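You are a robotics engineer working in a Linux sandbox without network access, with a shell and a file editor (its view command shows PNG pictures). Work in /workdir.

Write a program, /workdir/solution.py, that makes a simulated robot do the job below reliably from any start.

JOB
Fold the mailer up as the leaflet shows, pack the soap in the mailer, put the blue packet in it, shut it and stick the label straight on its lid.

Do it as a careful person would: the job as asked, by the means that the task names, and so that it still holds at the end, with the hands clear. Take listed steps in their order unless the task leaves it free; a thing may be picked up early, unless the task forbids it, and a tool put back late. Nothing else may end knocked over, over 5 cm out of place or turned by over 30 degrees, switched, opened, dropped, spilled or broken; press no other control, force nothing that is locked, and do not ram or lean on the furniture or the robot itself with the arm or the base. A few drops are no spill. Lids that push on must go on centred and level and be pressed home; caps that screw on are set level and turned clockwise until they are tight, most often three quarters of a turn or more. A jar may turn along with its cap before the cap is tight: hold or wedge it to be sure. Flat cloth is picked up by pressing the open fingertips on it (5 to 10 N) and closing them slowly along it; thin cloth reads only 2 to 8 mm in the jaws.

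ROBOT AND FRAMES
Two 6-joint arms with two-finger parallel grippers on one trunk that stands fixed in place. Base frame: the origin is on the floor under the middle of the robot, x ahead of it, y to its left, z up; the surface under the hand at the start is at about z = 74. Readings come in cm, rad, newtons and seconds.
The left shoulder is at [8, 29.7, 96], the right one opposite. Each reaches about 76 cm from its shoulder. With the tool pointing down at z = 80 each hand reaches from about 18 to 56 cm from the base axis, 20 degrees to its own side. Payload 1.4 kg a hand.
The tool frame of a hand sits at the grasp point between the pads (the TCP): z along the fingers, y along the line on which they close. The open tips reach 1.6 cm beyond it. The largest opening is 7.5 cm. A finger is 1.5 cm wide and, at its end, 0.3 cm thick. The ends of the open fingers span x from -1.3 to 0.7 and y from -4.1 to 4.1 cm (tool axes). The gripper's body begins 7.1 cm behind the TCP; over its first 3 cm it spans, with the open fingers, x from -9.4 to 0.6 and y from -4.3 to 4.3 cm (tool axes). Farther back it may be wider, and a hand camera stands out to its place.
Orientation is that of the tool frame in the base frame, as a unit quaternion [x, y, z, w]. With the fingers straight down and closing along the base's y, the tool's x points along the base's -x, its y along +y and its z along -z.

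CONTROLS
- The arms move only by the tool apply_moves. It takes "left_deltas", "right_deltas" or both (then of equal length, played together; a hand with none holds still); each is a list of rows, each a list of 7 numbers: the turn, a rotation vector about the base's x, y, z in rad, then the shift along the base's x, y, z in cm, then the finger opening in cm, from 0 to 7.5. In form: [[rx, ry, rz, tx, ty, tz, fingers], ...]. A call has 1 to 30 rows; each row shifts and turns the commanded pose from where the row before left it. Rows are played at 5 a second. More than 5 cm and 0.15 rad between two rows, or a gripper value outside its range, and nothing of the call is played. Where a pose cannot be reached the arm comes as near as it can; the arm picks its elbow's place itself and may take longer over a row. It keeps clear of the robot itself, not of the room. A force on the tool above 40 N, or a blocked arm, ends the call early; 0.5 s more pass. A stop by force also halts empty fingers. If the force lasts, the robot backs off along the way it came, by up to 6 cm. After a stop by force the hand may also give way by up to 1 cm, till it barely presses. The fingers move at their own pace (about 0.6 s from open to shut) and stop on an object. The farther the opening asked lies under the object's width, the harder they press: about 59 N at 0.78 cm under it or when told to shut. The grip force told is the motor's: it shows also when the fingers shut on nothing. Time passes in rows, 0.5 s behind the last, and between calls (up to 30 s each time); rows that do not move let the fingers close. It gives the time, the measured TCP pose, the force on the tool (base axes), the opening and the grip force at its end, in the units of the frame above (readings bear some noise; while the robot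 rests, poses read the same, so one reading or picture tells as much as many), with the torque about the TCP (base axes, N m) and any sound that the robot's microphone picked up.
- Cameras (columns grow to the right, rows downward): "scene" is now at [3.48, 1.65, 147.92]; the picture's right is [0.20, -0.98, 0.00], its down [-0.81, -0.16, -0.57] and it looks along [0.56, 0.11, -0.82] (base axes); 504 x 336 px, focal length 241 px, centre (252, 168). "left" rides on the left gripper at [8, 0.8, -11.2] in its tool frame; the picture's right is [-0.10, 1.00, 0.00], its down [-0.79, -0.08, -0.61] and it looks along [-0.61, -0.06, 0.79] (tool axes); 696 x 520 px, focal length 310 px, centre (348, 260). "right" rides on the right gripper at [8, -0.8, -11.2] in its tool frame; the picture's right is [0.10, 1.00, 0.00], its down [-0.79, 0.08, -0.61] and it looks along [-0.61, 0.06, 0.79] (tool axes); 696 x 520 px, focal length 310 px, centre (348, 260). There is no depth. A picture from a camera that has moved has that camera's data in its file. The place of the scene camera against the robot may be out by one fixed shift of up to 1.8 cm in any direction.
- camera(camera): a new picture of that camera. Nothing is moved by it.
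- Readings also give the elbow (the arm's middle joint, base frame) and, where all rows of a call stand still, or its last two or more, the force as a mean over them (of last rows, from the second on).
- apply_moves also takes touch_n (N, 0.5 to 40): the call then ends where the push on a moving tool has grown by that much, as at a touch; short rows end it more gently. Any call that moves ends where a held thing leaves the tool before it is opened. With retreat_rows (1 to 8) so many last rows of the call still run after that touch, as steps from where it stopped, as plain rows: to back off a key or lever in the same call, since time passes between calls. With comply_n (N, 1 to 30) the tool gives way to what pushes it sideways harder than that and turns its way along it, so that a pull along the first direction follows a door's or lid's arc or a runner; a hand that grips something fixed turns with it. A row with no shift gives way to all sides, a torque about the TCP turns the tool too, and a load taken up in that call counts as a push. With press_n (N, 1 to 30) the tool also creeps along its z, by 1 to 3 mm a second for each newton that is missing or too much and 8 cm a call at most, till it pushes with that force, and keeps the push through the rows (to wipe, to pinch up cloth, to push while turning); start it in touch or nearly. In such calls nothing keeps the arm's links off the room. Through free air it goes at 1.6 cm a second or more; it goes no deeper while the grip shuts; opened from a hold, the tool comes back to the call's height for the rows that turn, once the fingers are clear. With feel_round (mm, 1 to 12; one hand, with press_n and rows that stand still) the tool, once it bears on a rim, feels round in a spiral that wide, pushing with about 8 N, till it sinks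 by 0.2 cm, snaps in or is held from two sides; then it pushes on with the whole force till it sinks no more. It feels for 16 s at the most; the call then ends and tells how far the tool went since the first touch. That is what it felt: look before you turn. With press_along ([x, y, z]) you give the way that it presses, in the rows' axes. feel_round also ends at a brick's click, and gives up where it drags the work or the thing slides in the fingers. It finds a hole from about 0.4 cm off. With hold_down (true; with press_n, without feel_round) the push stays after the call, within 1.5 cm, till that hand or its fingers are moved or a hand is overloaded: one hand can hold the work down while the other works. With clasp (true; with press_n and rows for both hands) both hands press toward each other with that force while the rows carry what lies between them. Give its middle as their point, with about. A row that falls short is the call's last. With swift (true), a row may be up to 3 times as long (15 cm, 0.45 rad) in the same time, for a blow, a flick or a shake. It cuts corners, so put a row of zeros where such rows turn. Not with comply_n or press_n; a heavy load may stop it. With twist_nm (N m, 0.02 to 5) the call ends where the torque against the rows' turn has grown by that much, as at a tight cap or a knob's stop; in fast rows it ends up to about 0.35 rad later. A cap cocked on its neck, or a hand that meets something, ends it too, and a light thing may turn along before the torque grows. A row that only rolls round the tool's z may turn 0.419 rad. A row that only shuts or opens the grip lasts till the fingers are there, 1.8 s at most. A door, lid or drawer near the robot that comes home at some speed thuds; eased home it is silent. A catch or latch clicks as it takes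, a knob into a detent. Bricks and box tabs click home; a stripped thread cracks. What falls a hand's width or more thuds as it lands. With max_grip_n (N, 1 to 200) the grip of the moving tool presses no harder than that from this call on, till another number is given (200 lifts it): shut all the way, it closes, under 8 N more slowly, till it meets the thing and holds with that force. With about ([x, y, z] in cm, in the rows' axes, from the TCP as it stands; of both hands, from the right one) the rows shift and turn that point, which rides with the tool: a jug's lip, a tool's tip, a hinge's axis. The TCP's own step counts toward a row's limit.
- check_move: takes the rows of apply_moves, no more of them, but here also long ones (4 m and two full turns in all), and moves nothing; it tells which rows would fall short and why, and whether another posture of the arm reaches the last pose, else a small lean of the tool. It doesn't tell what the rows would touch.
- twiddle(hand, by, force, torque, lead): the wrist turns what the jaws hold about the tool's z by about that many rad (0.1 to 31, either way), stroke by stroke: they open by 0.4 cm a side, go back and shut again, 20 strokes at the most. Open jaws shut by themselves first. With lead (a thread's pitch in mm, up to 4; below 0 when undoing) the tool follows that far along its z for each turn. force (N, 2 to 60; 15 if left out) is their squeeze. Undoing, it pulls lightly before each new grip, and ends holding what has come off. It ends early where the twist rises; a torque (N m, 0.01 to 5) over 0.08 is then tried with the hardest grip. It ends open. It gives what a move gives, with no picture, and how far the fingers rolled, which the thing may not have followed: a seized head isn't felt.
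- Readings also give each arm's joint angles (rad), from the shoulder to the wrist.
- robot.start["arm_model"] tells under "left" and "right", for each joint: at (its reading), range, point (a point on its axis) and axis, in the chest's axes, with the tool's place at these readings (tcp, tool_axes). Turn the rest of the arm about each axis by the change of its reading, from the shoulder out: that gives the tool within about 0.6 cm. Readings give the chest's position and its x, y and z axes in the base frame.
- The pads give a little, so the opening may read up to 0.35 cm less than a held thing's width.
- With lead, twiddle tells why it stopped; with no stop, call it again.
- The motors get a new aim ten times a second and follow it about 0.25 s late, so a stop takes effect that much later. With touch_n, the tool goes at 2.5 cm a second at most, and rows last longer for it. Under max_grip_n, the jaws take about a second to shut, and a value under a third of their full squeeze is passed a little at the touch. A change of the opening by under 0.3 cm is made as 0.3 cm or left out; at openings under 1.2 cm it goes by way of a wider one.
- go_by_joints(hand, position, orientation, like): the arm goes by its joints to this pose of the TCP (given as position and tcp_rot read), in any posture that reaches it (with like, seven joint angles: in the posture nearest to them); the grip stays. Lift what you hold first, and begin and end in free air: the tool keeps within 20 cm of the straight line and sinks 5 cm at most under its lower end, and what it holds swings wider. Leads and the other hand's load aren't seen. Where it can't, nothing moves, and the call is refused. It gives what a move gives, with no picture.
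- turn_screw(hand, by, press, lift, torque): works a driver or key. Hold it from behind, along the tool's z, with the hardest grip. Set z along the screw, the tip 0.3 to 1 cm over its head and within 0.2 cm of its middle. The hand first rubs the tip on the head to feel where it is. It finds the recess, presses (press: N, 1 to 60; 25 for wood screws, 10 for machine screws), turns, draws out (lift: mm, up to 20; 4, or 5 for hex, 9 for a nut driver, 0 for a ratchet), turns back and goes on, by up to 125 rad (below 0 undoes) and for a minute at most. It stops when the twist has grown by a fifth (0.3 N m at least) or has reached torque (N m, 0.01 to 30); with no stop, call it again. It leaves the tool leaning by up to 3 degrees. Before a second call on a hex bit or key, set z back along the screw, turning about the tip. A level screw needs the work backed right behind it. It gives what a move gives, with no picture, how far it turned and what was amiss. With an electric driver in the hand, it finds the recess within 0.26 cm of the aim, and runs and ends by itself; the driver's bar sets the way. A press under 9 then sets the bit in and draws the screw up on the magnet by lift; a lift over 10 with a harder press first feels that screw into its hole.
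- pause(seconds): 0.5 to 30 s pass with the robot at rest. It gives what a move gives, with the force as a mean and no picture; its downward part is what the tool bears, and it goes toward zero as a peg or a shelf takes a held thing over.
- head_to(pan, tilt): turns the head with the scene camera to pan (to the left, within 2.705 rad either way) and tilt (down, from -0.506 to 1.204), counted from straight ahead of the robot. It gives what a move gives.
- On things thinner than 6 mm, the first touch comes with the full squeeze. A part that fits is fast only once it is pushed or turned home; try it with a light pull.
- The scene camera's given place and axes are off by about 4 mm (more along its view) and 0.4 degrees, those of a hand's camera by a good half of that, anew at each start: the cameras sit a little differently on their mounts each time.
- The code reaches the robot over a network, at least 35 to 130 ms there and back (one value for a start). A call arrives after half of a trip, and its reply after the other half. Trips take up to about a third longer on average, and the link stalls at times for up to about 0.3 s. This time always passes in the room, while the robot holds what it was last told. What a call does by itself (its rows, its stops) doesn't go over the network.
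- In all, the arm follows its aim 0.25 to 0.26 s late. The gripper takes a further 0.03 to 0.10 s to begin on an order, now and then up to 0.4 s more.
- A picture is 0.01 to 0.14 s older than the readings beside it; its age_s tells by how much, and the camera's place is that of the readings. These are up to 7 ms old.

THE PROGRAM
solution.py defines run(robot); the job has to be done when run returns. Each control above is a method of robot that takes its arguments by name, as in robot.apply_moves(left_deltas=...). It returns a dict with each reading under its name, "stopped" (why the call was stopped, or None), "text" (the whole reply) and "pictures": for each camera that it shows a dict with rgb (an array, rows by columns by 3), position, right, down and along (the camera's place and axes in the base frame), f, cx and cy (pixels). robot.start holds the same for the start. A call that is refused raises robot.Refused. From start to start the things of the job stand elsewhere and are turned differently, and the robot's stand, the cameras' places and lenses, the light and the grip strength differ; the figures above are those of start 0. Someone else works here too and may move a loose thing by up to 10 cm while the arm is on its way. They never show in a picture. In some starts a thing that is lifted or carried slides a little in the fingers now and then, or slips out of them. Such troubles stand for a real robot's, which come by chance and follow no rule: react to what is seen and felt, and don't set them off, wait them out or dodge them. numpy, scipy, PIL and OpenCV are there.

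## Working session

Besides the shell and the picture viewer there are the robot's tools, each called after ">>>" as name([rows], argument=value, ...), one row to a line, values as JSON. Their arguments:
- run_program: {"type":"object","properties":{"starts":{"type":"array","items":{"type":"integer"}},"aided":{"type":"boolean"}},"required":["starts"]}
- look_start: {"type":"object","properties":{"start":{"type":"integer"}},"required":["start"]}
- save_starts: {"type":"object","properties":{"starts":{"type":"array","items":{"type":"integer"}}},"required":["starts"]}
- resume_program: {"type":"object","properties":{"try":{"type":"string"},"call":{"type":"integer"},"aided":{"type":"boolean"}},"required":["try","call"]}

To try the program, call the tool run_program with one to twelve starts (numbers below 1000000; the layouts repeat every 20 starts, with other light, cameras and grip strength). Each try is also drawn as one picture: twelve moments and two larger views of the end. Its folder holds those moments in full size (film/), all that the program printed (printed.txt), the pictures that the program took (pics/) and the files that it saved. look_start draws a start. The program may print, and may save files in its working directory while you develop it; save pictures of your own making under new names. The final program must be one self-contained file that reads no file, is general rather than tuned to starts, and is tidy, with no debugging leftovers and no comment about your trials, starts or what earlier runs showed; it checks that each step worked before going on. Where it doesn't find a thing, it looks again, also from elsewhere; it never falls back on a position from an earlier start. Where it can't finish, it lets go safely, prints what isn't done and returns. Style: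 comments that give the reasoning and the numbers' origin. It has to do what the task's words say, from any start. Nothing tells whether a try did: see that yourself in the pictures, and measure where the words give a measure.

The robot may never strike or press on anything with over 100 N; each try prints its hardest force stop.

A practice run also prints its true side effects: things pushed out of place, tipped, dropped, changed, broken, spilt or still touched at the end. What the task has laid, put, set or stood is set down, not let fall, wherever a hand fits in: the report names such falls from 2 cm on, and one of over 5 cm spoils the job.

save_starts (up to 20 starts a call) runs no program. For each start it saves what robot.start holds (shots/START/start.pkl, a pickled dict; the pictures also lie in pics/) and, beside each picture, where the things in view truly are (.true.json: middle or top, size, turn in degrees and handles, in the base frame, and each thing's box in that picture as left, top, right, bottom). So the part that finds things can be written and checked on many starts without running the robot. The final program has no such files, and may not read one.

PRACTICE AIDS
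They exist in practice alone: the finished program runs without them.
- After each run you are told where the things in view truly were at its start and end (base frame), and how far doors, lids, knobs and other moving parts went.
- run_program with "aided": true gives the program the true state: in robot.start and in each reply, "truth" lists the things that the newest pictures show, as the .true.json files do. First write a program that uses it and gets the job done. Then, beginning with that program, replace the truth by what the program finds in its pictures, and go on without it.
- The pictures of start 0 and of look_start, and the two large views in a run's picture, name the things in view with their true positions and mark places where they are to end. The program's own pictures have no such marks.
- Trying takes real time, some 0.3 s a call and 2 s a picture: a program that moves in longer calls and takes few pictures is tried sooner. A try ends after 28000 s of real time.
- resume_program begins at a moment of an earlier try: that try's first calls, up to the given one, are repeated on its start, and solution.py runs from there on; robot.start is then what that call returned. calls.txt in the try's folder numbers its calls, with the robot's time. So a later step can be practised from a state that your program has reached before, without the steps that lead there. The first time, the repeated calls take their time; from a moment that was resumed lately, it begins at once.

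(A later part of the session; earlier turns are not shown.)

View /workdir/v/a.png

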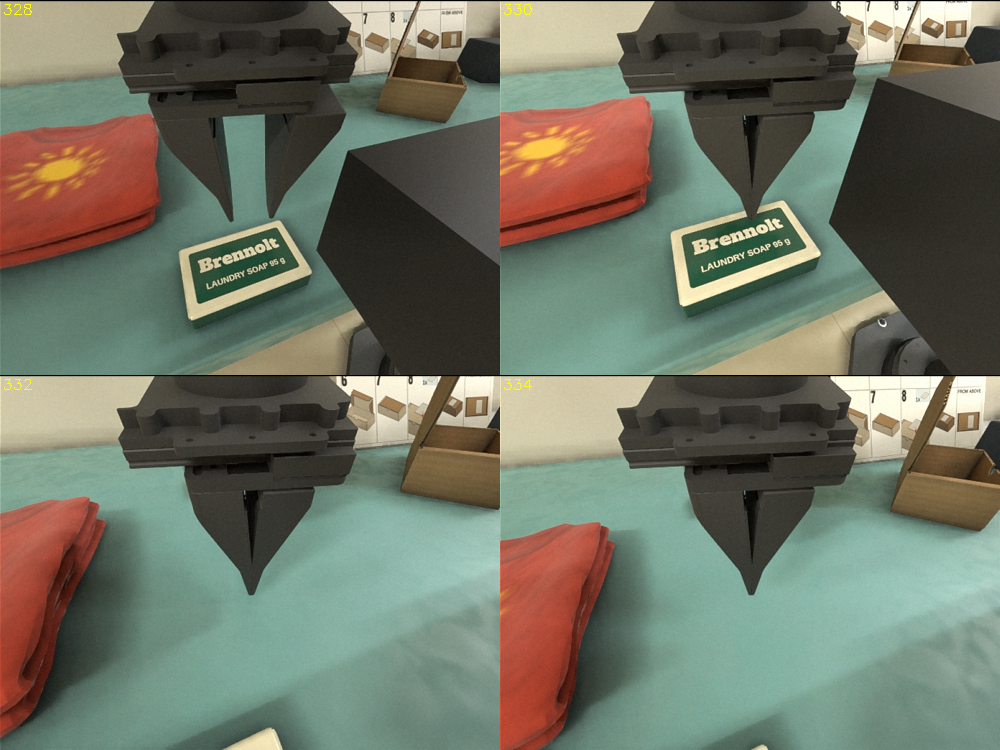

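```bash
cd /workdir; cat > dev/pp.py <<'EOF'
#!/usr/bin/env python3
"""pp.py RUNDIR n n ... [cCOLS] [sSIZE]: tile raw pictures"""
import sys,glob,numpy as np,cv2
d=sys.argv[1]; A=sys.argv[2:]; opt=lambda c,v:next((int(a[1:]) for a in A if a[0]==c),v)
S=opt('s',500); C=opt('c',3); ims=[]
for n in [int(a) for a in A if a.isdigit()]:
    f=glob.glob(f'/workdir/runs/{d}/pics/{n:03d}_*.png')[0]; im=cv2.imread(f)
    if 'scene' in f: im=im[60:285,130:430]
    else: im=im[::-1,::-1]
    im=cv2.resize(im,(S,S*3//4),interpolation=cv2.INTER_CUBIC); cv2.putText(im,f.split('/')[-1][:-4],(2,14),0,.5,(0,255,255),1); ims.append(im)
ims+=[0*ims[0]]*(-len(ims)%C if len(ims)>C else 0)
cv2.imwrite('/workdir/v/a.png',np.vstack([np.hstack(ims[k:k+C]) for k in range(0,len(ims),C)]))
EOF
python3 dev/pp.py 104_start256 582 584 591 593 594 619 c3 s520
```

```text
(no output)
```

View /workdir/v/a.png

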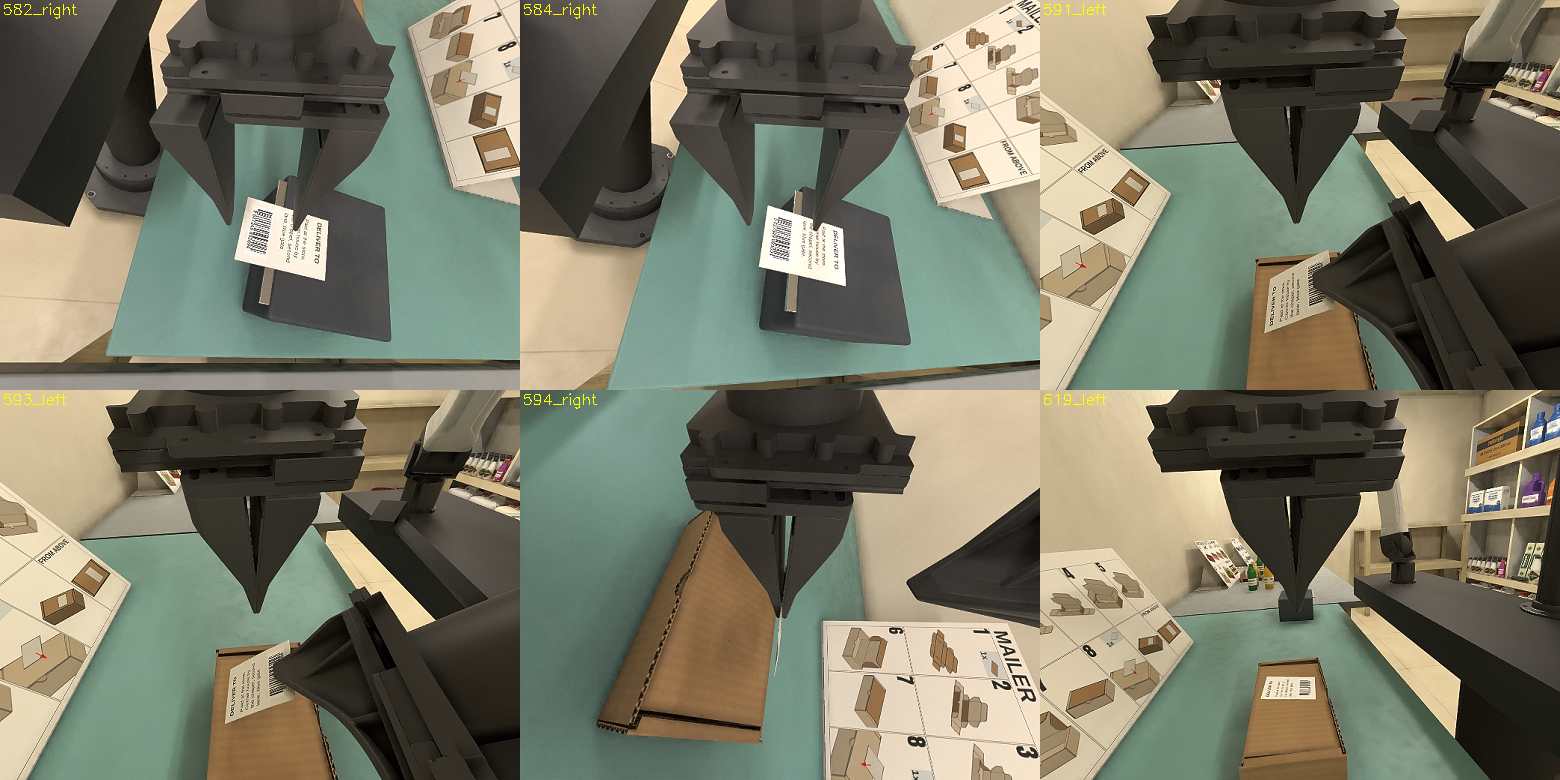

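```bash
cd /workdir; dev/mk.sh; python3 - <<'EOF'
import json,glob
print(open('/workdir/runs/104_start259/calls.txt').read()[:0])
EOF
cat dev/mk.sh; wc -l dev/dbg.py; cat dev/dbg.py | head -150
```

```text
#!/bin/bash
# mk.sh ["python lines appended"]
cd /workdir; cat dev/lib/*.py dev/dbg.py > solution.py; for l in "$@"; do echo "$l" >> solution.py; done; python3 -c "import solution"
139 dev/dbg.py


# ======== DEBUG ========
import pickle, os, time, sys, traceback
np.set_printoptions(precision=2,suppress=True,linewidth=220)
TIPS=False; DRY=False; RESUME=None; UNTIL=99; LAST={}; SEEN=set(); PATCH=None
def log(*a):
    a=[round(float(x),2) if isinstance(x,(float,np.floating)) else x for x in a]
    if DRY: return print(*a) if '!!' in str(a[0]) or DRY>1 else None
    with open('log.txt','a') as f: print(*a,file=f)
TN={'front wall':'front','back wall':'back','lid':'lid','tuck flap':'tuck'}
for _s,_t in(('right','+'),('left','-')):
    for _a,_b in(('front ear','front ear'),('back ear','back ear'),('lid wing','wing'),('outer wall','side'),('wall top','rim'),('inner wall','inner')): TN[_s+' '+_a]=_b+_t
def truth(reply):
    o={}; piv={}
    for t in reply.get('truth',[]):
        if t['name']=='mailer': o.update(x=t['centre'][0],y=t['centre'][1],yaw=t['yaw'],tilt=t['tilt'],z=round(t['centre'][2]-74.15,2))
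        elif t['name'][7:] in TN: o[TN[t['name'][7:]]]=t['now']; piv[TN[t['name'][7:]]]=t['pivot']
    if 'x' in o and len(piv)>3 and o['tilt']<2:
        pl=Mailer(0,0,0).changed({k:o[k] for k in piv}).placements(); A=[[0,0]]; B=[[o['x'],o['y']]]
        for k,p in piv.items():
            par,h,_=PANELS[k]; q=par; ok=True
            while q!='floor': ok&=q in piv; q=PANELS[q][0]
            if ok: A.append(at(pl[par],h[:3,3]+[0,15.435 if 'wing' in k else 7.8 if 'back ear' in k else -7.8 if 'front ear' in k else 0,0])[:2]); B.append(p[:2])
        A=np.array(A)@[1,1j]; B=np.array(B)@[1,1j]; r=np.sum((B-B.mean())*np.conj(A-A.mean()))+150*np.exp(1j*np.radians(o['yaw'])); r/=abs(r); c=B.mean()-r*A.mean()
        o.update(x=c.real,y=c.imag,yaw=np.degrees(np.angle(r)))
    return o
def ab(k): return k.replace('front ear','fe').replace('back ear','be')
def fmt(st): return ' '.join(f'{ab(k)}={v:.1f}' if k in('x','y','z','yaw') else f'{ab(k)}={v:.0f}' for k,v in sorted(st.items(),key=lambda kv:(kv[0] not in('x','y','yaw'),kv[0])) if abs(v)>(0.25 if k=='z' else 2.5) or k in('x','y'))
def where(skip=('follow','go','move','travel','approach','push','feel','settle','see','views','<listcomp>','look','overview','<lambda>','rep','where','carry','pinch','press','lift_off','rest','choose','wait')):
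    f=sys._getframe(1); via=''
    while f.f_code.co_name in skip: via=f.f_code.co_name; f=f.f_back
    return f'{f.f_code.co_name}:{f.f_lineno-f.f_code.co_firstlineno} {via}'
def others(reply):
    return {t['name'].replace('blue ','').replace('label f','f'):(*t['centre'],t['yaw'],t['tilt']) for t in reply.get('truth') or [] if t['name'] in('soap','blue packet','label','label feeder')}
def changes(L):
    t=truth(L); c={k:v for k,v in t.items() if abs(v-LAST.get(k,0))>(0.35 if k in'xyz' else 1.9)}; LAST.update(c)
    o={k:v for k,v in others(L).items() if np.abs((np.array(v)-LAST.get(k,0))*[1,1,1,.15,.1]).max()>0.35}; LAST.update(o)
    return [f'{ab(k)}={v:.1f}' if k in'xyz' else f'{ab(k)}={v:.0f}' for k,v in c.items()]+[k+'='+','.join(f'{x:g}' for x in v) for k,v in o.items()]
def rep(rig,*arms):
    L=rig.reply; s=''
    if 'push' in where() and not DRY and TIPS:
        s+=' tip'+','.join(f'{x:.1f}' for x in rig.fingertip(arms[0]))+' hold'+','.join(f'{x:.1f}' for x in rig.fingertip(rig.other(arms[0])))
        s+=''.join(' piv'+','.join(f'{x:.1f}' for x in at(inv(arms[0].anchor),t['pivot'])) for t in L.get('truth',[]) if t['name']=='mailer tuck flap')
    for a in arms:
        d,w=step_between(a.command,a.reading); s+=' '+a.name[0].upper()
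        if np.abs(d).max()>0.35: s+=' e'+','.join(f'{x:.1f}' for x in d)
        if np.abs(a.force).max()>3.5: s+=' F'+','.join(f'{x:.0f}' for x in a.force)
        if abs(a.gap-a.gap_command)>0.12: s+=f' g{a.gap}'
    log(f"{L.get('time'):.0f} {where()}{s} |",*changes(L))
class Spy:
    def __init__(s,robot,n=0): s._r=robot; s.start=robot.start; s.Refused=robot.Refused; s.n=n; s.cam={}
    def __getattr__(s,k):
        f=getattr(s._r,k)
        def g(**kw):
            s.n+=1; r=f(**kw)
            if k=='camera': s.cam=r
            for l in r['text'].split('\n'):
                if l and not l.startswith(('left_','right_','left ','right ','time','chest','head','stops so far')) and k!='camera' and 'changed by as much' not in l:
                    key=re.sub(r'[\d.]+','',l)[:60]; log('   TEXT',l[:70] if key in SEEN else l[:260]); SEEN.add(key)
            return r
        return g
def keep(rig,k):
    d={a:b for a,b in rig.__dict__.items() if a not in('robot','left','right','arms','mailer','blocks','reply','packed')}
    pickle.dump(dict(n=rig.robot.n,d=d,packed={k:(b.frame,b.size) for k,b in rig.packed.items()},ms=rig.mailer and rig.mailer.state,blocks={k:(b.frame,b.size) for k,b in rig.blocks.items()},reply={k:v for k,v in rig.reply.items() if k!='pictures'},arms={a.name:dict(a.__dict__) for a in rig.arms}),open(f'keep_{k}.pkl','wb'))
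def restore(robot,path):
    d=pickle.load(open(path,'rb'))
    rig=Rig.__new__(Rig); rig.label_grip=None; rig.__dict__.update(d['d']); rig.packed={k:Block(*v) for k,v in d.get('packed',{}).items()}; rig.robot=Spy(robot,d['n']); rig.reply=d['reply']; rig.mailer=Mailer(0,0,0).changed(d['ms']) if d['ms'] else None; rig.blocks={k:Block(*v) for k,v in d['blocks'].items()}
    rig.left,rig.right=rig.arms=Arm.__new__(Arm),Arm.__new__(Arm)
    for a,n in zip(rig.arms,('left','right')): a.__dict__.update(d['arms'][n])
    for k,b in rig.blocks.items():
        if b.size[2]==27: rig.blocks[k]=Block(b.frame@shift(y=-b.size[1]/2)@rx(-18)@shift(y=b.size[1]/2),(*b.size[:2],30))
    return rig
def near(rig,arm,T,gap,n=3,skip=()):
    g=rig.gaps(arm,arm_balls(arm,T,gap)); B=np.vstack([HAND_BALLS,np.full((10,5),-30)])
    return f'slack {arm.slack(T):.2f} '+' '.join(f"{ab(k)}:{g[k].min():.1f}@{B[g[k].argmin(),0]:.0f},{TIP-B[g[k].argmin(),2]:.0f}" for k in sorted(g,key=lambda k:g[k].min()) [:n+len(skip)] if k not in skip)
_R={k:getattr(Rig,k) for k in('follow','see','look','overview','wait')}
def follow(s,ways,speed=10.0,**o):
    for arm,way in ways.items():
        worst=(9,'')
        for T,g in way:
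            if T is None: continue
            g=arm.gap_command if g is None else g
            G=s.gaps(arm,arm_balls(arm,T,g)); G['table']=G['table'][len(HAND_BALLS)-24:]; G['trunk']=G['trunk']+.5; G['arm']=G['arm']+1
            for k in G:
                if k not in PANELS and not(k=='arm' and len(ways)>1): worst=min(worst,(G[k].min(),k))
            worst=min(worst,(10*arm.slack(T),'slack'))
        if worst[0]<0: log(f'   !! {arm.name} {worst[1]} {worst[0]:.1f}',where())
    r=_R['follow'](s,ways,speed,**o); rep(s,*ways); return r
def wait(s,seconds=.5): _R['wait'](s,seconds); rep(s)
def store(rig,v,tag):
    pickle.dump(dict(png=cv2.imencode('.png',v.rgb.astype(np.uint8))[1],camera=v.camera,f=v.f,cx=v.centre[0]+.5,cy=v.centre[1]+.5,truth=rig.robot.cam.get('truth'),ms=rig.mailer and rig.mailer.state,table=rig.table,where=where(('store','look','overview','see','views','<lambda>'))),open(f'view_{rig.robot.n:03d}_{tag}.pkl','wb'))
    VIEWS.append((v,rig.robot.cam,f'{rig.robot.n}{tag[0]}')); return v
VIEWS=[]
def look(s,arm): return store(s,_R['look'](s,arm),arm.name)
def overview(s,pan=PANS[0]): return store(s,_R['overview'](s,pan),'scene')
def see(s,loose=(),guesses=({},)):
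    VIEWS.clear(); t0=time.process_time()
    try: return _R['see'](s,loose,guesses)
    finally:
        pickle.dump(([v[2] for v in VIEWS],list(loose),list(guesses),s.mailer.state,where()),open('sees.pkl','ab'))
        t=truth(VIEWS[0][1]); t['rock']=t.get('tilt',0); m=s.mailer
        keys=['x','y','yaw',*dict.fromkeys([*loose,*(k for g in guesses for k in g)])]
        log(f'   SEE {where()[:-4]}',','.join(v[2] for v in VIEWS),*[f'{ab(k)}={m[k]:.{int(k in "xy")}f}'+(f'({wrap(m[k]-t[k]):+.{int(k in ("x","y","yaw"))}f})' if k in t and 'x' in t else '') for k in keys],f'mis={misfit(VIEWS[0][0],m):.3f} {time.process_time()-t0:.0f}s |',*changes(VIEWS[0][1]))
for _f in(follow,see,look,overview,wait): setattr(Rig,_f.__name__,_f)
def _found(f):
    def g(view,*a,**k):
        r=f(view,*a,**k); log('   FIND',f.__name__[5:],a[0] if a and isinstance(a[0],str) else '',VIEWS[-1][2] if VIEWS else '',getattr(view,'score',0),None if r is None else np.round([r[0,3],r[1,3],yaw_of(r)],1),'|',*(changes(VIEWS[-1][1]) if VIEWS else ())); return r
    return g
def attempt(rig,name,step):
    k=[n for n,_ in STEPS].index(name)
    for t in range(1 if DRY else TRIES):
        if not DRY: keep(rig,f'{k}'+'bcdefg'[:t][-1:])
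        log(f'STEP {k} {name} call {rig.robot.n} t={rig.reply["time"]:.0f} real={time.time()-T0:.0f}')
        try:
            step(rig); log('DONE',fmt({a:b for a,b in LAST.items() if np.isscalar(b)})); return True
        except (Failed,rig.robot.Refused) as why:
            log('!! TROUBLE',k,why,[f'{f.name}' for f in traceback.extract_tb(sys.exc_info()[2])[1:]],fmt({a:b for a,b in LAST.items() if np.isscalar(b)}))
            let_go(rig)
    return False
TRIES=3; T0=time.time()
def run(robot):
    global find_goods,find_label,find_feeder,T0
    T0=time.time(); find_goods,find_label,find_feeder=map(_found,(find_goods,find_label,find_feeder))
    try:
        global RESUME
        if isinstance(RESUME,list):
            def far(f):
                r=pickle.load(open(f,'rb'))['reply']; return sum(np.abs(np.array(r[k])-robot.start[k]).sum() for k in('left_position','right_position'))+.3*abs(r['time']-robot.start['time'])
            RESUME=min(RESUME,key=far); log('RESUME',RESUME,far(RESUME))
        rig=restore(robot,RESUME) if RESUME else Rig(Spy(robot)); k0=int(re.search(r'keep_(\d+)',RESUME)[1]) if RESUME else 0
        if PATCH: PATCH(rig)
        for k,(name,step) in enumerate(STEPS):
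            if k0<=k<=UNTIL:
                if not attempt(rig,name,step): return log('GAVE UP')
                if k==0: log('SITES',*[f'{n}={T[0,3]:.0f},{T[1,3]:.0f},{yaw_of(T):.0f}' for n,T in rig.sites.items()]); log('BLOCKS',*[f'{n}={b.frame[0,3]:.0f},{b.frame[1,3]:.0f},{yaw_of(b.frame):.0f}/'+'x'.join(f'{x:.0f}' for x in b.size) for n,b in rig.blocks.items()])
                if k==UNTIL: keep(rig,k+1); log('UNTIL call',rig.robot.n)
        log('END',rig.reply['time'],'real',round(time.time()-T0))
    except Exception: log('!! CRASH',''.join(traceback.format_exc().splitlines(True)[-8:]))
```

>>> run_program(starts=[256,259,254], aided=true)

```text
start 256: the program ran to its end; ended at 1039 s after 605 calls; force stops 0; side effects: none; picture: runs/105_start256/film.png
truly, at the start (base frame, cm): mailer middle [40.5, -1.2, 74.1], turned 103.0 degrees; soap middle [33.6, 25.2, 74.9], turned 144.0 degrees; mailer inside top [40.1, -1.3, 74.3], turned 103.0 degrees; blue packet middle [44.2, 38.6, 74.8], turned 23.0 degrees; label middle [31.6, -42.2, 81.5], turned -96.0 degrees; mailer right inner wall middle [36.5, 16.2, 74.1], turned to 0.0 degrees (shut 90.0, open 0.0); mailer right wall top middle [37.1, 13.4, 74.1], turned to -0.0 degrees (shut 90.0, open 0.0); mailer right outer wall middle [37.8, 10.5, 74.1], turned to -0.0 degrees (shut 90.0, open 0.0); mailer right back ear middle [30.5, 8.0, 74.1], turned to 0.0 degrees (shut 90.0, open 0.0); mailer right front ear middle [45.4, 11.5, 74.1], turned to -0.0 degrees (shut 90.0, open 0.0); mailer lid middle [25.4, -4.7, 74.1], turned to -0.0 degrees (shut 90.0, open 0.0); mailer left lid wing middle [27.6, -14.5, 74.1], turned to 0.0 degrees (shut 90.0, open 0.0); mailer back wall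 middle [32.9, -2.9, 74.1], turned to -0.0 degrees (shut 90.0, open 0.0); mailer tuck flap middle [18.4, -6.3, 74.1], turned to -0.0 degrees (shut 90.0, open 0.0); mailer left back ear middle [35.6, -13.8, 74.1], turned to 0.0 degrees (shut 90.0, open 0.0); mailer right lid wing middle [23.1, 5.2, 74.1], turned to 0.0 degrees (shut 90.0, open 0.0)
truly, at the end (base frame, cm): label middle [40.5, 4.0, 79.4], turned -91.0 degrees; label feeder middle [36.1, -42.7, 77.7], turned -96.0 degrees; folded red t-shirt middle [41.9, 55.5, 77.1], turned -89.0 degrees; folded red t-shirt middle [42.2, 56.0, 75.0], turned -91.0 degrees; bottle cap middle [38.7, -80.5, 75.1], turned 90.0 degrees; mailer left wall top middle [40.9, 14.6, 79.5], turned to 80.5 degrees (shut 90.0, open 0.0)
truly, parts that move: mailer right inner wall turns from 90 (shut) to 0 (open) degrees: 0 at the start, -0.1 to 109.9 on the way, 97.6 at the end; mailer right wall top turns from 90 (shut) to 0 (open) degrees: -0 at the start, -0.2 to 97.7 on the way, 81.5 at the end; mailer right outer wall turns from 90 (shut) to 0 (open) degrees: -0 at the start, -0 to 90.5 on the way, 89.5 at the end; mailer right back ear turns from 90 (shut) to 0 (open) degrees: 0 at the start, -8 to 135.5 on the way, 89.5 at the end; mailer right front ear turns from 90 (shut) to 0 (open) degrees: -0 at the start, -12.2 to 143.4 on the way, 89.4 at the end; mailer lid turns from 90 (shut) to 0 (open) degrees: -0 at the start, -3.7 to 91.5 on the way, 91.4 at the end; mailer left lid wing turns from 90 (shut) to 0 (open) degrees: 0 at the start, 0 to 142.8 on the way, 88.8 at the end; mailer back wall turns from 90 (shut) to 0 (open) degrees: -0 at the start, -0 to 140 on the way, 91.2 at the end
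The label lies 0.7 cm from its place, turned by 0.5 degrees.

start 259: the program ran to its end; ended at 1037 s after 624 calls; force stops 0; side effects: none; picture: runs/105_start259/film.png
truly, at the start (base frame, cm): mailer middle [37.3, -0.4, 74.1], turned -142.0 degrees; soap middle [53.5, 24.1, 74.9], turned 136.0 degrees; mailer inside top [37.6, -0.7, 74.3], turned -142.0 degrees; blue packet middle [31.6, 21.1, 74.8], turned 125.0 degrees; label middle [33.5, -31.4, 81.5], turned -70.0 degrees; mailer right back ear middle [33.1, -13.3, 74.1], turned to 0.0 degrees (shut 90.0, open 0.0); mailer right outer wall middle [27.8, -7.7, 74.1], turned to -0.0 degrees (shut 90.0, open 0.0); mailer right wall top middle [25.5, -9.5, 74.1], turned to -0.0 degrees (shut 90.0, open 0.0); mailer right inner wall middle [23.2, -11.3, 74.1], turned to 0.0 degrees (shut 90.0, open 0.0); mailer right lid wing middle [38.8, -18.8, 74.1], turned to 0.0 degrees (shut 90.0, open 0.0); label feeder middle [37.8, -29.9, 77.7], turned -70.0 degrees; mailer front wall middle [32.6, 5.8, 74.1], turned to 0.0 degrees (shut 90.0, open 0.0); mailer back wall middle [42.1, -6.5, 74.1], turned to -0.0 degrees (shut 90.0, open 0.0); mailer right front ear middle [23.8, -1.1, 74.1], turned to -0.0 degrees (shut 90.0, open 0.0); mailer left front ear middle [41.5, 12.6, 74.1], turned to -0.0 degrees (shut 90.0, open 0.0); mailer lid middle [46.8, -12.6, 74.1], turned to -0.0 degrees (shut 90.0, open 0.0)
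truly, at the end (base frame, cm): label middle [40.3, 3.6, 79.4], turned -91.0 degrees; folded red t-shirt middle [41.9, 60.5, 77.1], turned -89.0 degrees; folded red t-shirt middle [42.2, 60.9, 75.0], turned -91.0 degrees; label feeder middle [37.8, -29.9, 77.7], turned -70.0 degrees; bottle cap middle [38.7, -75.5, 75.1], turned 90.0 degrees; refill bottle middle [47.7, -81.5, 80.9], turned 4.0 degrees; mailer left wall top middle [40.7, 14.4, 79.5], turned to 82.6 degrees (shut 90.0, open 0.0); mailer left outer wall middle [40.7, 14.7, 76.8], turned to 89.5 degrees (shut 90.0, open 0.0)
truly, parts that move: mailer right back ear turns from 90 (shut) to 0 (open) degrees: 0 at the start, -8.3 to 138.7 on the way, 89.5 at the end; mailer right outer wall turns from 90 (shut) to 0 (open) degrees: -0 at the start, -0 to 90.5 on the way, 89.5 at the end; mailer right wall top turns from 90 (shut) to 0 (open) degrees: -0 at the start, -0.3 to 98.5 on the way, 80.6 at the end; mailer right inner wall turns from 90 (shut) to 0 (open) degrees: 0 at the start, -0.1 to 109.3 on the way, 98.5 at the end; mailer right lid wing turns from 90 (shut) to 0 (open) degrees: 0 at the start, 0 to 140.9 on the way, 88.8 at the end; mailer front wall turns from 90 (shut) to 0 (open) degrees: 0 at the start, 0 to 141.9 on the way, 89.3 at the end; mailer back wall turns from 90 (shut) to 0 (open) degrees: -0 at the start, -0 to 119.8 on the way, 91.2 at the end; mailer right front ear turns from 90 (shut) to 0 (open) degrees: -0 at the start, -11.4 to 141.7 on the way, 89.4 at the end
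The label lies 0.4 cm from its place, turned by 0.5 degrees.

start 254: the program ran to its end; ended at 1014 s after 592 calls; force stops 0; side effects: none; picture: runs/105_start254/film.png
truly, at the start (base frame, cm): mailer middle [38.5, 2.7, 74.1], turned -78.0 degrees; soap middle [32.8, 30.0, 74.9], turned 158.0 degrees; mailer inside top [38.9, 2.7, 74.3], turned -78.0 degrees; blue packet middle [51.0, 23.3, 74.8], turned 52.0 degrees; label middle [46.1, -30.4, 81.5], turned -126.0 degrees; mailer left wall top middle [35.5, 17.4, 74.1], turned to -0.0 degrees (shut 90.0, open 0.0); mailer left outer wall middle [36.1, 14.4, 74.1], turned to -0.0 degrees (shut 90.0, open 0.0); mailer left inner wall middle [35.0, 20.2, 74.1], turned to -0.0 degrees (shut 90.0, open 0.0); mailer right front ear middle [33.3, -9.9, 74.1], turned to 0.0 degrees (shut 90.0, open 0.0); mailer left back ear middle [43.8, 15.2, 74.1], turned to 0.0 degrees (shut 90.0, open 0.0); mailer front wall middle [30.9, 1.1, 74.1], turned to 0.0 degrees (shut 90.0, open 0.0); mailer left front ear middle [28.8, 12.1, 74.1], turned to -0.0 degrees (shut 90.0, open 0.0); mailer right outer wall middle [40.9, -9.1, 74.2], turned to 0.0 degrees (shut 90.0, open 0.0); mailer right wall top middle [41.5, -12.0, 74.2], turned to -0.0 degrees (shut 90.0, open 0.0); mailer left lid wing middle [51.7, 15.7, 74.2], turned to 0.0 degrees (shut 90.0, open 0.0); mailer back wall middle [46.2, 4.2, 74.2], turned to 0.0 degrees (shut 90.0, open 0.0)
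truly, at the end (base frame, cm): label middle [40.8, 4.0, 79.4], turned -91.0 degrees; folded red t-shirt middle [41.9, 60.5, 77.1], turned -89.0 degrees; folded red t-shirt middle [42.2, 60.9, 75.0], turned -91.0 degrees; bottle cap middle [38.7, -75.5, 75.1], turned 90.0 degrees; label feeder middle [49.8, -33.1, 77.7], turned -126.0 degrees; refill bottle middle [47.7, -81.5, 80.9], turned 4.0 degrees; mailer left wall top middle [40.6, 14.8, 79.5], turned to 81.4 degrees (shut 90.0, open 0.0)
truly, parts that move: mailer left wall top turns from 90 (shut) to 0 (open) degrees: -0 at the start, -0 to 99.3 on the way, 81.4 at the end; mailer left outer wall turns from 90 (shut) to 0 (open) degrees: -0 at the start, -0 to 90.5 on the way, 89.5 at the end; mailer left inner wall turns from 90 (shut) to 0 (open) degrees: -0 at the start, -0 to 110.6 on the way, 97.7 at the end; mailer right front ear turns from 90 (shut) to 0 (open) degrees: 0 at the start, -11.7 to 140.1 on the way, 89.4 at the end; mailer left back ear turns from 90 (shut) to 0 (open) degrees: 0 at the start, -8.1 to 136.4 on the way, 89.5 at the end; mailer front wall turns from 90 (shut) to 0 (open) degrees: 0 at the start, 0 to 142 on the way, 89.3 at the end; mailer left front ear turns from 90 (shut) to 0 (open) degrees: -0 at the start, -11.7 to 141.5 on the way, 89.4 at the end; mailer right outer wall turns from 90 (shut) to 0 (open) degrees: 0 at the start, 0 to 90.5 on the way, 89.5 at the end
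The label lies 0.1 cm from its place, turned by 0.5 degrees.
```

```bash
cd /workdir; for s in 256 259 254; do echo == $s; grep -n "TROUBLE\|!!" runs/105_start$s/log.txt | cut -c1-200 | head; done; sed -n '/STEP 13/,/STEP 14/p' runs/105_start256/log.txt | cut -c1-200
```

```text
== 256
== 259
42:!! TROUBLE 1 the soap slipped out of the fingers ['make_room', 'set_down', 'check_held'] x=37.3 y=-0.4 yaw=-142.0
== 254
STEP 13 laying the label on the lid call 523 t=898 real=1426
904 label_on_lid:3 rest L |
   SEE label_on_lid:4 525s x=40.5(-0.4) y=5.6(+0.0) yaw=-90(-0.2) mis=0.006 0s |
   FIND label  526s 0 None |
   FIND feeder  527s 0 [ 35.8 -41.6 -90. ] |
912 peel_label:16 travel R |
   FIND label  529r 0 [ 31.3 -42.1 -95.5] |
913 peel_label:16 travel R |
   FIND label  531r 0 [ 31.3 -42.1 -95.5] |
917 peel_label:25 move R e-0.6,0.0,-0.3 F-4,1,1 | label=31.7,-42.2,82,-96,0
919 peel_label:26 move R e0.7,-0.3,0.5 | label=32.3,-42.3,82.6,-96,0
923 peel_label:27 move R | label=30.4,-42,87.8,-96,66
931 lay_label:9 travel R e0.3,-0.2,0.4 | label=41.5,3.6,84.8,-90,42
932 lay_label:9 travel R | label=41.3,3.7,84.3,-91,42
936 label_slip:9 travel L |
   FIND label  539l 0 [ 0.1 -0.5  2. ] |
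   SEE lay_label:11 540s,541l,542r x=40.6 y=5.8 yaw=-90 mis=0.004 0s |
938 lay_label:13 travel R |
941 lay_label:19 travel L |
945 lay_label:21 move R | label=40.8,4,80.4,-91,3
946 lay_label:23 follow L |
948 lay_label:24 feel L |
949 lay_label:24 feel L |
950 lay_label:23 follow L |
952 lay_label:24 feel L | label=40.8,4,80.4,-91,7
953 lay_label:24 feel L |
954 lay_label:24 feel L |
955 lay_label:24 feel L |
956 lay_label:25 press L F3,-0,4 |
957 lay_label:25 press L F1,-1,4 |
958 lay_label:25 press L F0,0,4 |
959 lay_label:25 press L e0.1,0.1,0.4 F1,-0,7 |
960 lay_label:25 press L e0.0,0.1,0.5 F1,0,8 |
961 lay_label:25 press L e0.1,0.1,0.6 F-1,0,8 |
962 lay_label:25 press L e0.1,0.1,0.6 F1,-0,10 |
964 lay_label:26 move R | label=40.5,4,80,-91,6
967 lay_label:27 move R e0.3,0.0,-1.0 |
968 lay_label:29 lift_off L | label=40.4,4,79.4,-91,3
969 lay_label:30 go L |
DONE x=40.9 y=5.4 yaw=-89.6 back=91 be+=90 be-=90 front=90 fe+=90 fe-=90 inner+=98 inner-=100 lid=91 rim+=81 rim-=80 side+=90 side-=89 tuck=88 wing+=89 wing-=88
STEP 14 pressing the label down call 564 t=969 real=1562
```

```bash
cd /workdir; grep -n "def find_label" -B3 -A45 dev/lib/d_things.py
```

```text
65-    return on_table(*place) @ FEEDER_FROM_LABEL if score > 0.78 else None
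66-
67-
68:def find_label(view, near, height):
69-    """The pose, at table height, of the label that lies at the given height near a known pose."""
70-    def votes(grid):
71-        # It is the brightest thing about: split halfway between it and what lies round it.
72-        light = view.top_view(np.exp(view.light) * ~(view.table | view.card), grid, TABLE + height)
73-        return np.clip(4 * light / max(np.percentile(light, 98), 1.0) - 2.6, -1, 1)
74-
75-    score, place = find_rectangle(votes, LABEL, Grid(near[:2, 3], (10, 10), 0.2), yaw_of(near) + np.arange(-30, 31, 5))
76-    return place if score > 0.5 else None
77-
78-
79-def table_outline(view):
80-    """The outline of the table top, as far as it is in view."""
81-    top = cv2.morphologyEx(view.top_view(view.table, TABLE_MAP, TABLE), cv2.MORPH_OPEN, np.ones((7, 7)))
82-    return cv2.convexHull(TABLE_MAP.xy[top > 0.5].astype(np.float32))[:, 0]
83-
84-
85-def find_clutter(view, mailer, known):
86-    """Blocks round whatever else is on the table."""
87-    hidden = view.cover(mailer)
88-    for block in known:
89-        hidden[view.within(block.corners())] = 1
90-    other = view.top_view(~view.table & (cv2.dilate(hidden, np.ones((7, 7))) == 0), TABLE_MAP, TABLE)
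91-    other = cv2.morphologyEx(other * TABLE_MAP.draw(table_outline(view)), cv2.MORPH_OPEN, np.ones((7, 7)))
92-    count, parts = cv2.connectedComponents((other > 0.5).astype(np.uint8))
93-    pale = view.top_view(view.pale, TABLE_MAP, TABLE)
94-    blocks = []
95-    for part in range(1, count):
96-        hull = cv2.convexHull(TABLE_MAP.xy[parts == part].astype(np.float32))
97-        corners = cv2.approxPolyDP(hull, 0.6, True)[:, 0]
98-        # A tall thing's image leans away from the camera; its foot is the side toward the robot.
99-        foot = min(np.roll(corners, -1, 0) - corners, key=lambda side: side[1])
100-        turned = rz(np.degrees(np.arctan2(foot[1], foot[0])))
101-        p = TABLE_MAP.xy[parts == part] @ turned[:2, :2]
102-        near, depth = p[:, 1].min(), np.ptp(p[:, 1])
103-        lean, height = 0, 6                                     # folded washing and the like
104-        if pale[parts == part].mean() > 0.5 and np.ptp(p[:, 0]) > 20:
105-            lean, height, p = 18, 30, p[p[:, 1] < near + 2.5]   # the leaflet, no wider than its foot
106-        frame = turned @ shift((p[:, 0].min() + p[:, 0].max()) / 2, near, TABLE) @ rx(-lean) @ shift(y=depth / 2)
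107-        blocks.append(Block(frame, (np.ptp(p[:, 0]), depth, height)))
108-    return blocks
109-
110-
```

```bash
cd /workdir; ls runs/105_start256/pics | tail -22 | grep png; python3 - <<'EOF'
import cv2,numpy as np,glob
fs=['runs/104_start256/pics/591_left.png','runs/104_start256/pics/594_right.png']
l=sorted(glob.glob('runs/105_start256/pics/*_left.png')); r=sorted(glob.glob('runs/105_start256/pics/*_right.png'))
print(l[-5:],r[-3:])
fs+= [l[-4],r[-1]]
ims=[]
for f in fs:
    im=cv2.imread(f)[::-1,::-1]; im=im[260:500,220:520]; im=cv2.resize(im,None,fx=2.2,fy=2.2,interpolation=cv2.INTER_CUBIC); cv2.putText(im,f[5:],(2,14),0,.5,(0,255,255),1); ims.append(im)
cv2.imwrite('v/a.png',np.vstack([np.hstack(ims[0::2]),np.hstack(ims[1::2])]))
EOF
grep -h -B3 "FIND label  [0-9]*l" runs/*/log.txt | grep -c "FIND label  [0-9]*l"
```

```text
571_scene.png
572_left.png
573_right.png
599_scene.png
600_left.png
602_scene.png
603_scene.png
632_scene.png
633_left.png
635_scene.png
636_scene.png
['runs/105_start256/pics/554_left.png', 'runs/105_start256/pics/570_left.png', 'runs/105_start256/pics/572_left.png', 'runs/105_start256/pics/600_left.png', 'runs/105_start256/pics/633_left.png'] ['runs/105_start256/pics/560_right.png', 'runs/105_start256/pics/562_right.png', 'runs/105_start256/pics/573_right.png']
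50
```

View /workdir/v/a.png

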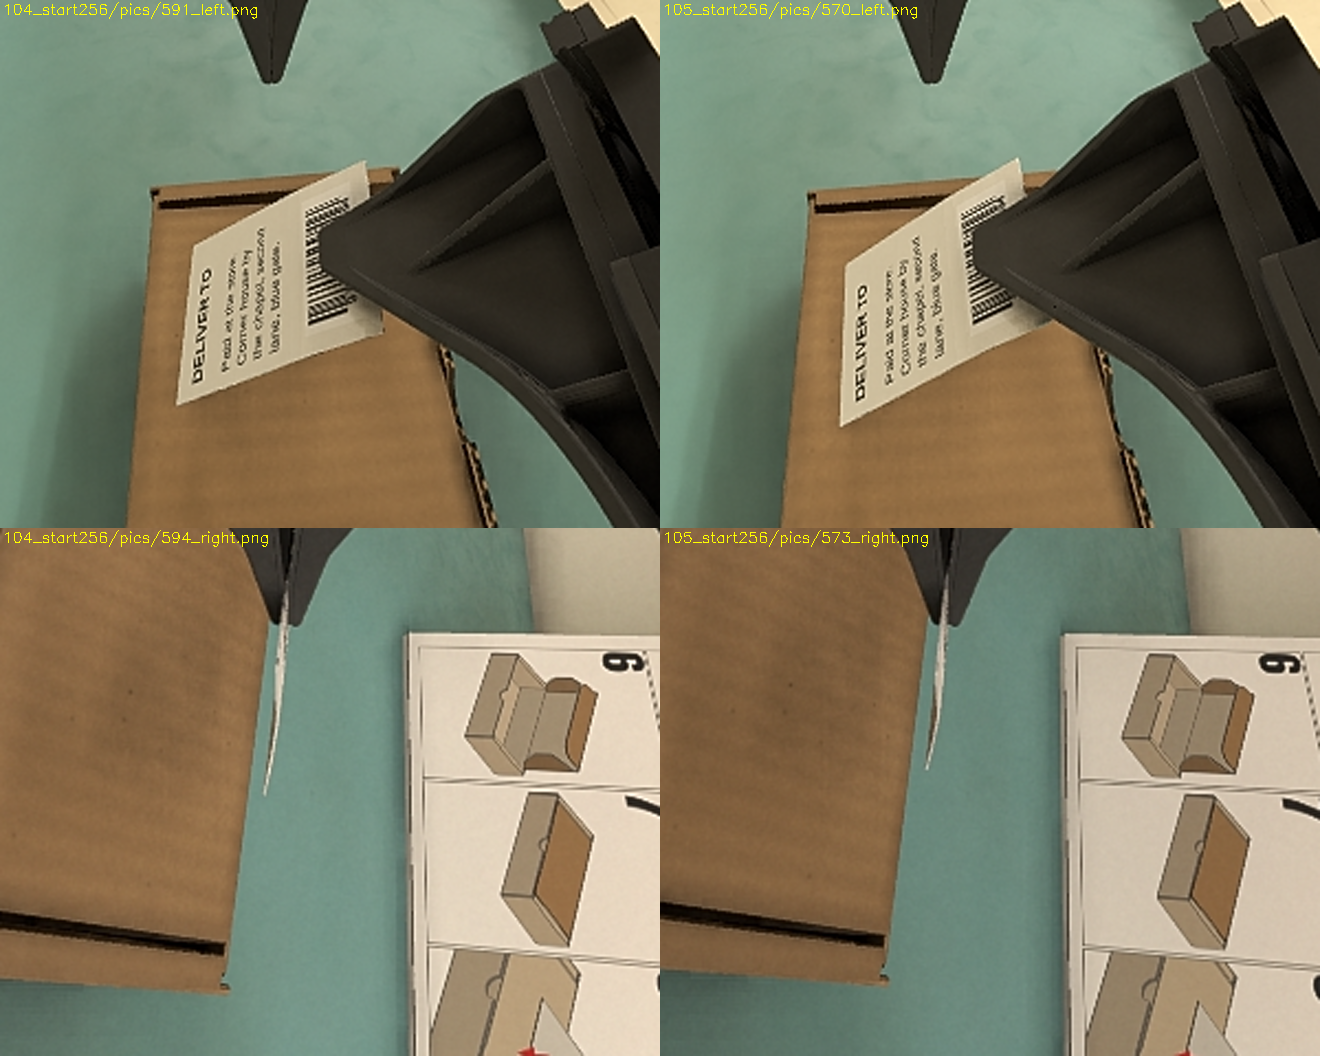

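```bash
cd /workdir; python3 - <<'EOF'
import glob,re
for f in sorted(glob.glob('runs/*/log.txt')):
    L=open(f).read().split('\n')
    for i,l in enumerate(L):
        if re.search(r'FIND label  \d+l',l) and 'label_slip' in L[i-1]:
            tr=[re.search(r'label=([^ ]+)',x)[1] for x in L[:i+1] if ' label=' in x]
            m=[re.search(r'yaw=(\S+)',x)[1] for x in L[:i] if 'SEE' in x]
            print(f[5:-8],l[14:50].split('|')[0],tr[-1] if tr else '',m[-1] if m else '',bool(glob.glob(f[:-7]+'view_*')))
EOF
sed -n 1,45p dev/lib/d_things.py
```

```text
058_start24  502l 0.72 [0.3 0.1 2. ]  38.1,3.3,84,-94,42 -93(+0.7) True
059_start31  531l 0.73 [-0.   0.3  0. ]  42.6,-5.7,84.2,-92,43 -90(-0.2) True
060_start40  516l 0.69 [-0.1 -0.1  3. ]  41.9,4.4,84.3,-89,42 -90(-0.5) True
060_start46  603l 0.68 [-0.3 -0.1  2.5]  39.3,3.9,83.8,-90,43 -91(+0.1) True
060_start47  465l 0.7 [-0.1 -0.3  1.5]  41.7,3.9,84.1,-90,43 -90(+0.6) True
060_start55  543l 0.67 [-0.7 -0.   2.5]  40.9,4.6,83.7,-90,43 -90(-0.5) True
060_start57  524l 0.74 [-0.  -0.1  2. ]  40,8.7,84.3,-89,43 -90(+0.3) True
060_start59  542l 0.68 [-0.2 -0.5  1.5]  40.9,3.4,84.6,-91,43 -90 True
062_start61  539l 0.74 [ 0.3 -0.1  1.5]  41.9,3.8,84.4,-90,42 -89(+1.2) True
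062_start62  482l 0.74 [-0.1 -0.3  0. ]  39.1,4.9,84.3,-89,43 -90(+0.0) True
062_start64  535l 0.77 [ 0.5 -0.1  1. ]  40.6,2.8,83.9,-91,42 -90(+0.9) True
062_start65  515l 0.72 [-0.1 -0.3  1.5]  41.7,3.9,84.3,-91,42 -91(+0.1) True
062_start68  549l 0.72 [-0.1 -0.1  2.5]  41.3,4,84.3,-89,42 -90(-0.1) True
062_start72  572l 0.73 [ 0.1 -0.2  1. ]  41.8,4.6,84,-90,42 -91(-0.7) True
062_start73  469l 0.75 [ 0.1 -0.4  1. ]  40.8,4.7,84.3,-90,43 -90(-0.3) True
062_start78  536l 0.76 [-0.2 -0.1  0. ]  40.2,4.5,84.1,-89,42 -90(-1.0) True
074_start81  573l 0.74 [0.1 0.1 1.5]  42.2,3.8,84.2,-91,42 -90(+0.6) True
074_start86  580l 0.68 [-0.3  0.1  2.5]  39.5,3,83.7,-91,44 -92(+0.3) True
074_start87  476l 0.7 [-0.1 -0.1  1.5]  41.5,4.2,83.8,-90,43 -90(-0.0) True
074_start89  536l 0.72 [-0.1 -0.4  2.5]  41.3,3.8,84,-90,43 -90(-0.4) True
074_start94  587l 0.72 [-0.   0.1  4.5]  41.8,4.1,83.9,-90,43 -90(-0.1) True
074_start95  516l 0.68 [-0.9 -0.1  1.5]  40.4,4.7,83.9,-89,43 -90(+0.3) True
074_start97  498l 0.77 [-0.3  0.8  2.5]  40.4,8.3,83.9,-89,43 -91(-0.7) True
074_start99  531l 0.71 [-0.1 -0.   2.5]  41.2,3.5,84.1,-92,43 -91(+0.0) True
082_start100  530l 0.75 [-0.4 -0.   1. ]  42.1,4.3,84.2,-89,42 -90(+0.0) True
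082_start101  521l 0.76 [0.1 0.1 2.5]  41.7,3.5,84.3,-91,42 -90(+1.2) True
082_start102  501l 0.73 [-0.4 -0.5  0. ]  38.8,4.6,84.1,-90,43 -91(-0.5) True
082_start103  502l 0.71 [ 0.3 -0.6  1. ]  40.6,4.1,84,-92,42 -91(+0.0) True
082_start104  467l 0.57 [ 0.1 -0.1  2.5]  40.3,3.4,84.2,-91,42 -90(+0.6) True
082_start105  522l 0.73 [ 0.2 -0.3  1.5]  42,3.7,84.3,-91,43 -91(+0.1) True
082_start108  555l 0.71 [ 0.3 -0.4  2.5]  41.2,3.6,84.3,-89,43 -89(+0.6) True
082_start110  554l 0.74 [-0.2 -0.3  0. ]  40.1,4.3,84,-90,43 -91(-0.6) True
082_start112  534l 0.6 [-0.1  0.1  6. ]  40.9,4.2,84.1,-89,42 -91(-0.4) True
082_start116  519l 0.7 [ 0.1 -0.3  2. ]  41,3.6,84,-91,43 -90(+0.5) True
089_start106  547l 0.66 [-0.6 -0.6  2.5]  39.5,3,84.2,-92,43 -92(-0.0) True
089_start107  493l 0.73 [ 0.1 -0.3  2. ]  41.8,4,84.1,-91,43 -90(+0.5) True
089_start109  553l 0.72 [-0.1 -0.3  1.5]  41.9,4.1,84.3,-90,43 -90(-0.4) True
089_start114  524l 0.7 [-0.3 -0.   3. ]  41.7,4.5,83.9,-90,43 -91(-0.7) True
089_start115  522l 0.67 [-0.7 -0.1  3.5]  40.5,4.8,83.9,-90,43 -90(-0.1) True
089_start117  533l 0.74 [-0.  -0.6 -1.5]  39.7,8.3,84.5,-92,43 -90(-0.5) True
089_start118  528l 0.75 [-0.3 -0.2  0. ]  40.6,4.4,84.4,-89,43 -90(+0.1) True
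089_start119  533l 0.73 [-0.  -0.4  0. ]  41.6,3.3,84.3,-90,43 -90(+0.7) True
089_start123  505l 0.7 [-0.1 -0.3  3. ]  40.5,4.1,84.1,-89,42 -90(-0.4) True
089_start131  539l 0.73 [0.3 0.1 0. ]  42.3,-3.2,84.2,-85,42 -85(-0.2) True
089_start132  588l 0.74 [ 0.1 -0.3  0. ]  40.9,4.1,84.2,-91,42 -91(-0.3) True
089_start133  503l 0.72 [0.5 0.3 3. ]  41,4.7,84.2,-89,43 -90(-0.5) True
105_start254  525l 0 [-0.3  0.1  2.5]  41.4,4.1,83.9,-90,43 -90(-0.3) True
105_start256  539l 0 [ 0.1 -0.5  2. ]  41.3,3.7,84.3,-91,42 -90(-0.2) True
105_start259  558l 0 [-0.1 -0.3  0. ]  41.1,3.4,84.2,-91,43 -90(+0.7) True
# --------------------------------------------------------------------------- the other things
# Sizes as measured in top views.

SIZES = {"soap": (8.3, 5.0, 1.9), "packet": (6.0, 4.2, 1.7), "feeder": (12.0, 11.8, 7.5)}
LABEL = (5.0, 7.5)
FEEDER_FROM_LABEL = shift(y=4.56)       # the label's barcode end juts out 2.4 cm over the feeder


def rim_pattern(size, step, within, without, hollow=False):
    """+1 on a strip inside a rectangle's edge, and -1 on a strip outside it; if hollow, on one inside too."""
    grid = stencil(np.hypot(*size[:2]) / 2 + 1.5 * without, step)
    core, inner, edge, outer = (grid.draw(rectangle(size, grow - step / 2))
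                                for grow in (-within - 0.5 * hollow, -within, 0, without))
    return 2 * edge - 2 * inner + core - outer


def find_rectangle(top_view, size, grid, yaws, hollow=False):
    """Match a rectangle to the votes that top_view(grid) gives: roughly first, then finely."""
    _, (x, y, yaw) = match(top_view(grid), grid, rim_pattern(size, grid.step, 0.7, 1.2, hollow), yaws)
    grid = Grid((x, y), (7.5, 7.5), 0.07)
    pattern = rim_pattern(size, grid.step, 0.65 if hollow else 0.45, 0.6, hollow)
    score, place = match(top_view(grid), grid, pattern, yaw + np.arange(-7, 7.1, 0.5))
    return score, on_table(*place)


def find_goods(view, name, grid=TABLE_MAP, base=0.0, feeder=None):
    """The pose of the soap or the packet, lying at the given height over the table, or None.

    Given the feeder, the white label on it is not taken for the soap.
    """
    top = TABLE + base + SIZES[name][2]
    span = 2 * int(1.5 * view.f / (view.camera[2, 3] - top)) + 1        # 3 cm, in pixels
    pale = view.pale if feeder is None else view.pale & ~view.within(feeder.corners())

    def soap(grid):
        # Its cream border, 0.65 cm wide, is brighter than the green panel and than what it lies on.
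        light = view.top_view(view.light, grid, top)
        ridge = 10 * (light - cv2.GaussianBlur(light, (0, 0), 0.5 / grid.step))
        return np.clip(ridge, -1, view.top_view(pale, grid, top))

    def packet(grid, mask=view.blue):
        mask = cv2.morphologyEx(mask.astype(np.uint8), cv2.MORPH_CLOSE, np.ones((span, span)))
        # Its sides are blue too, or dark in the shade; only its footprint is covered at both heights.
        return 2 * np.minimum(view.top_view(mask, grid, top), view.top_view(mask | view.dark, grid, TABLE + base)) - 1
```

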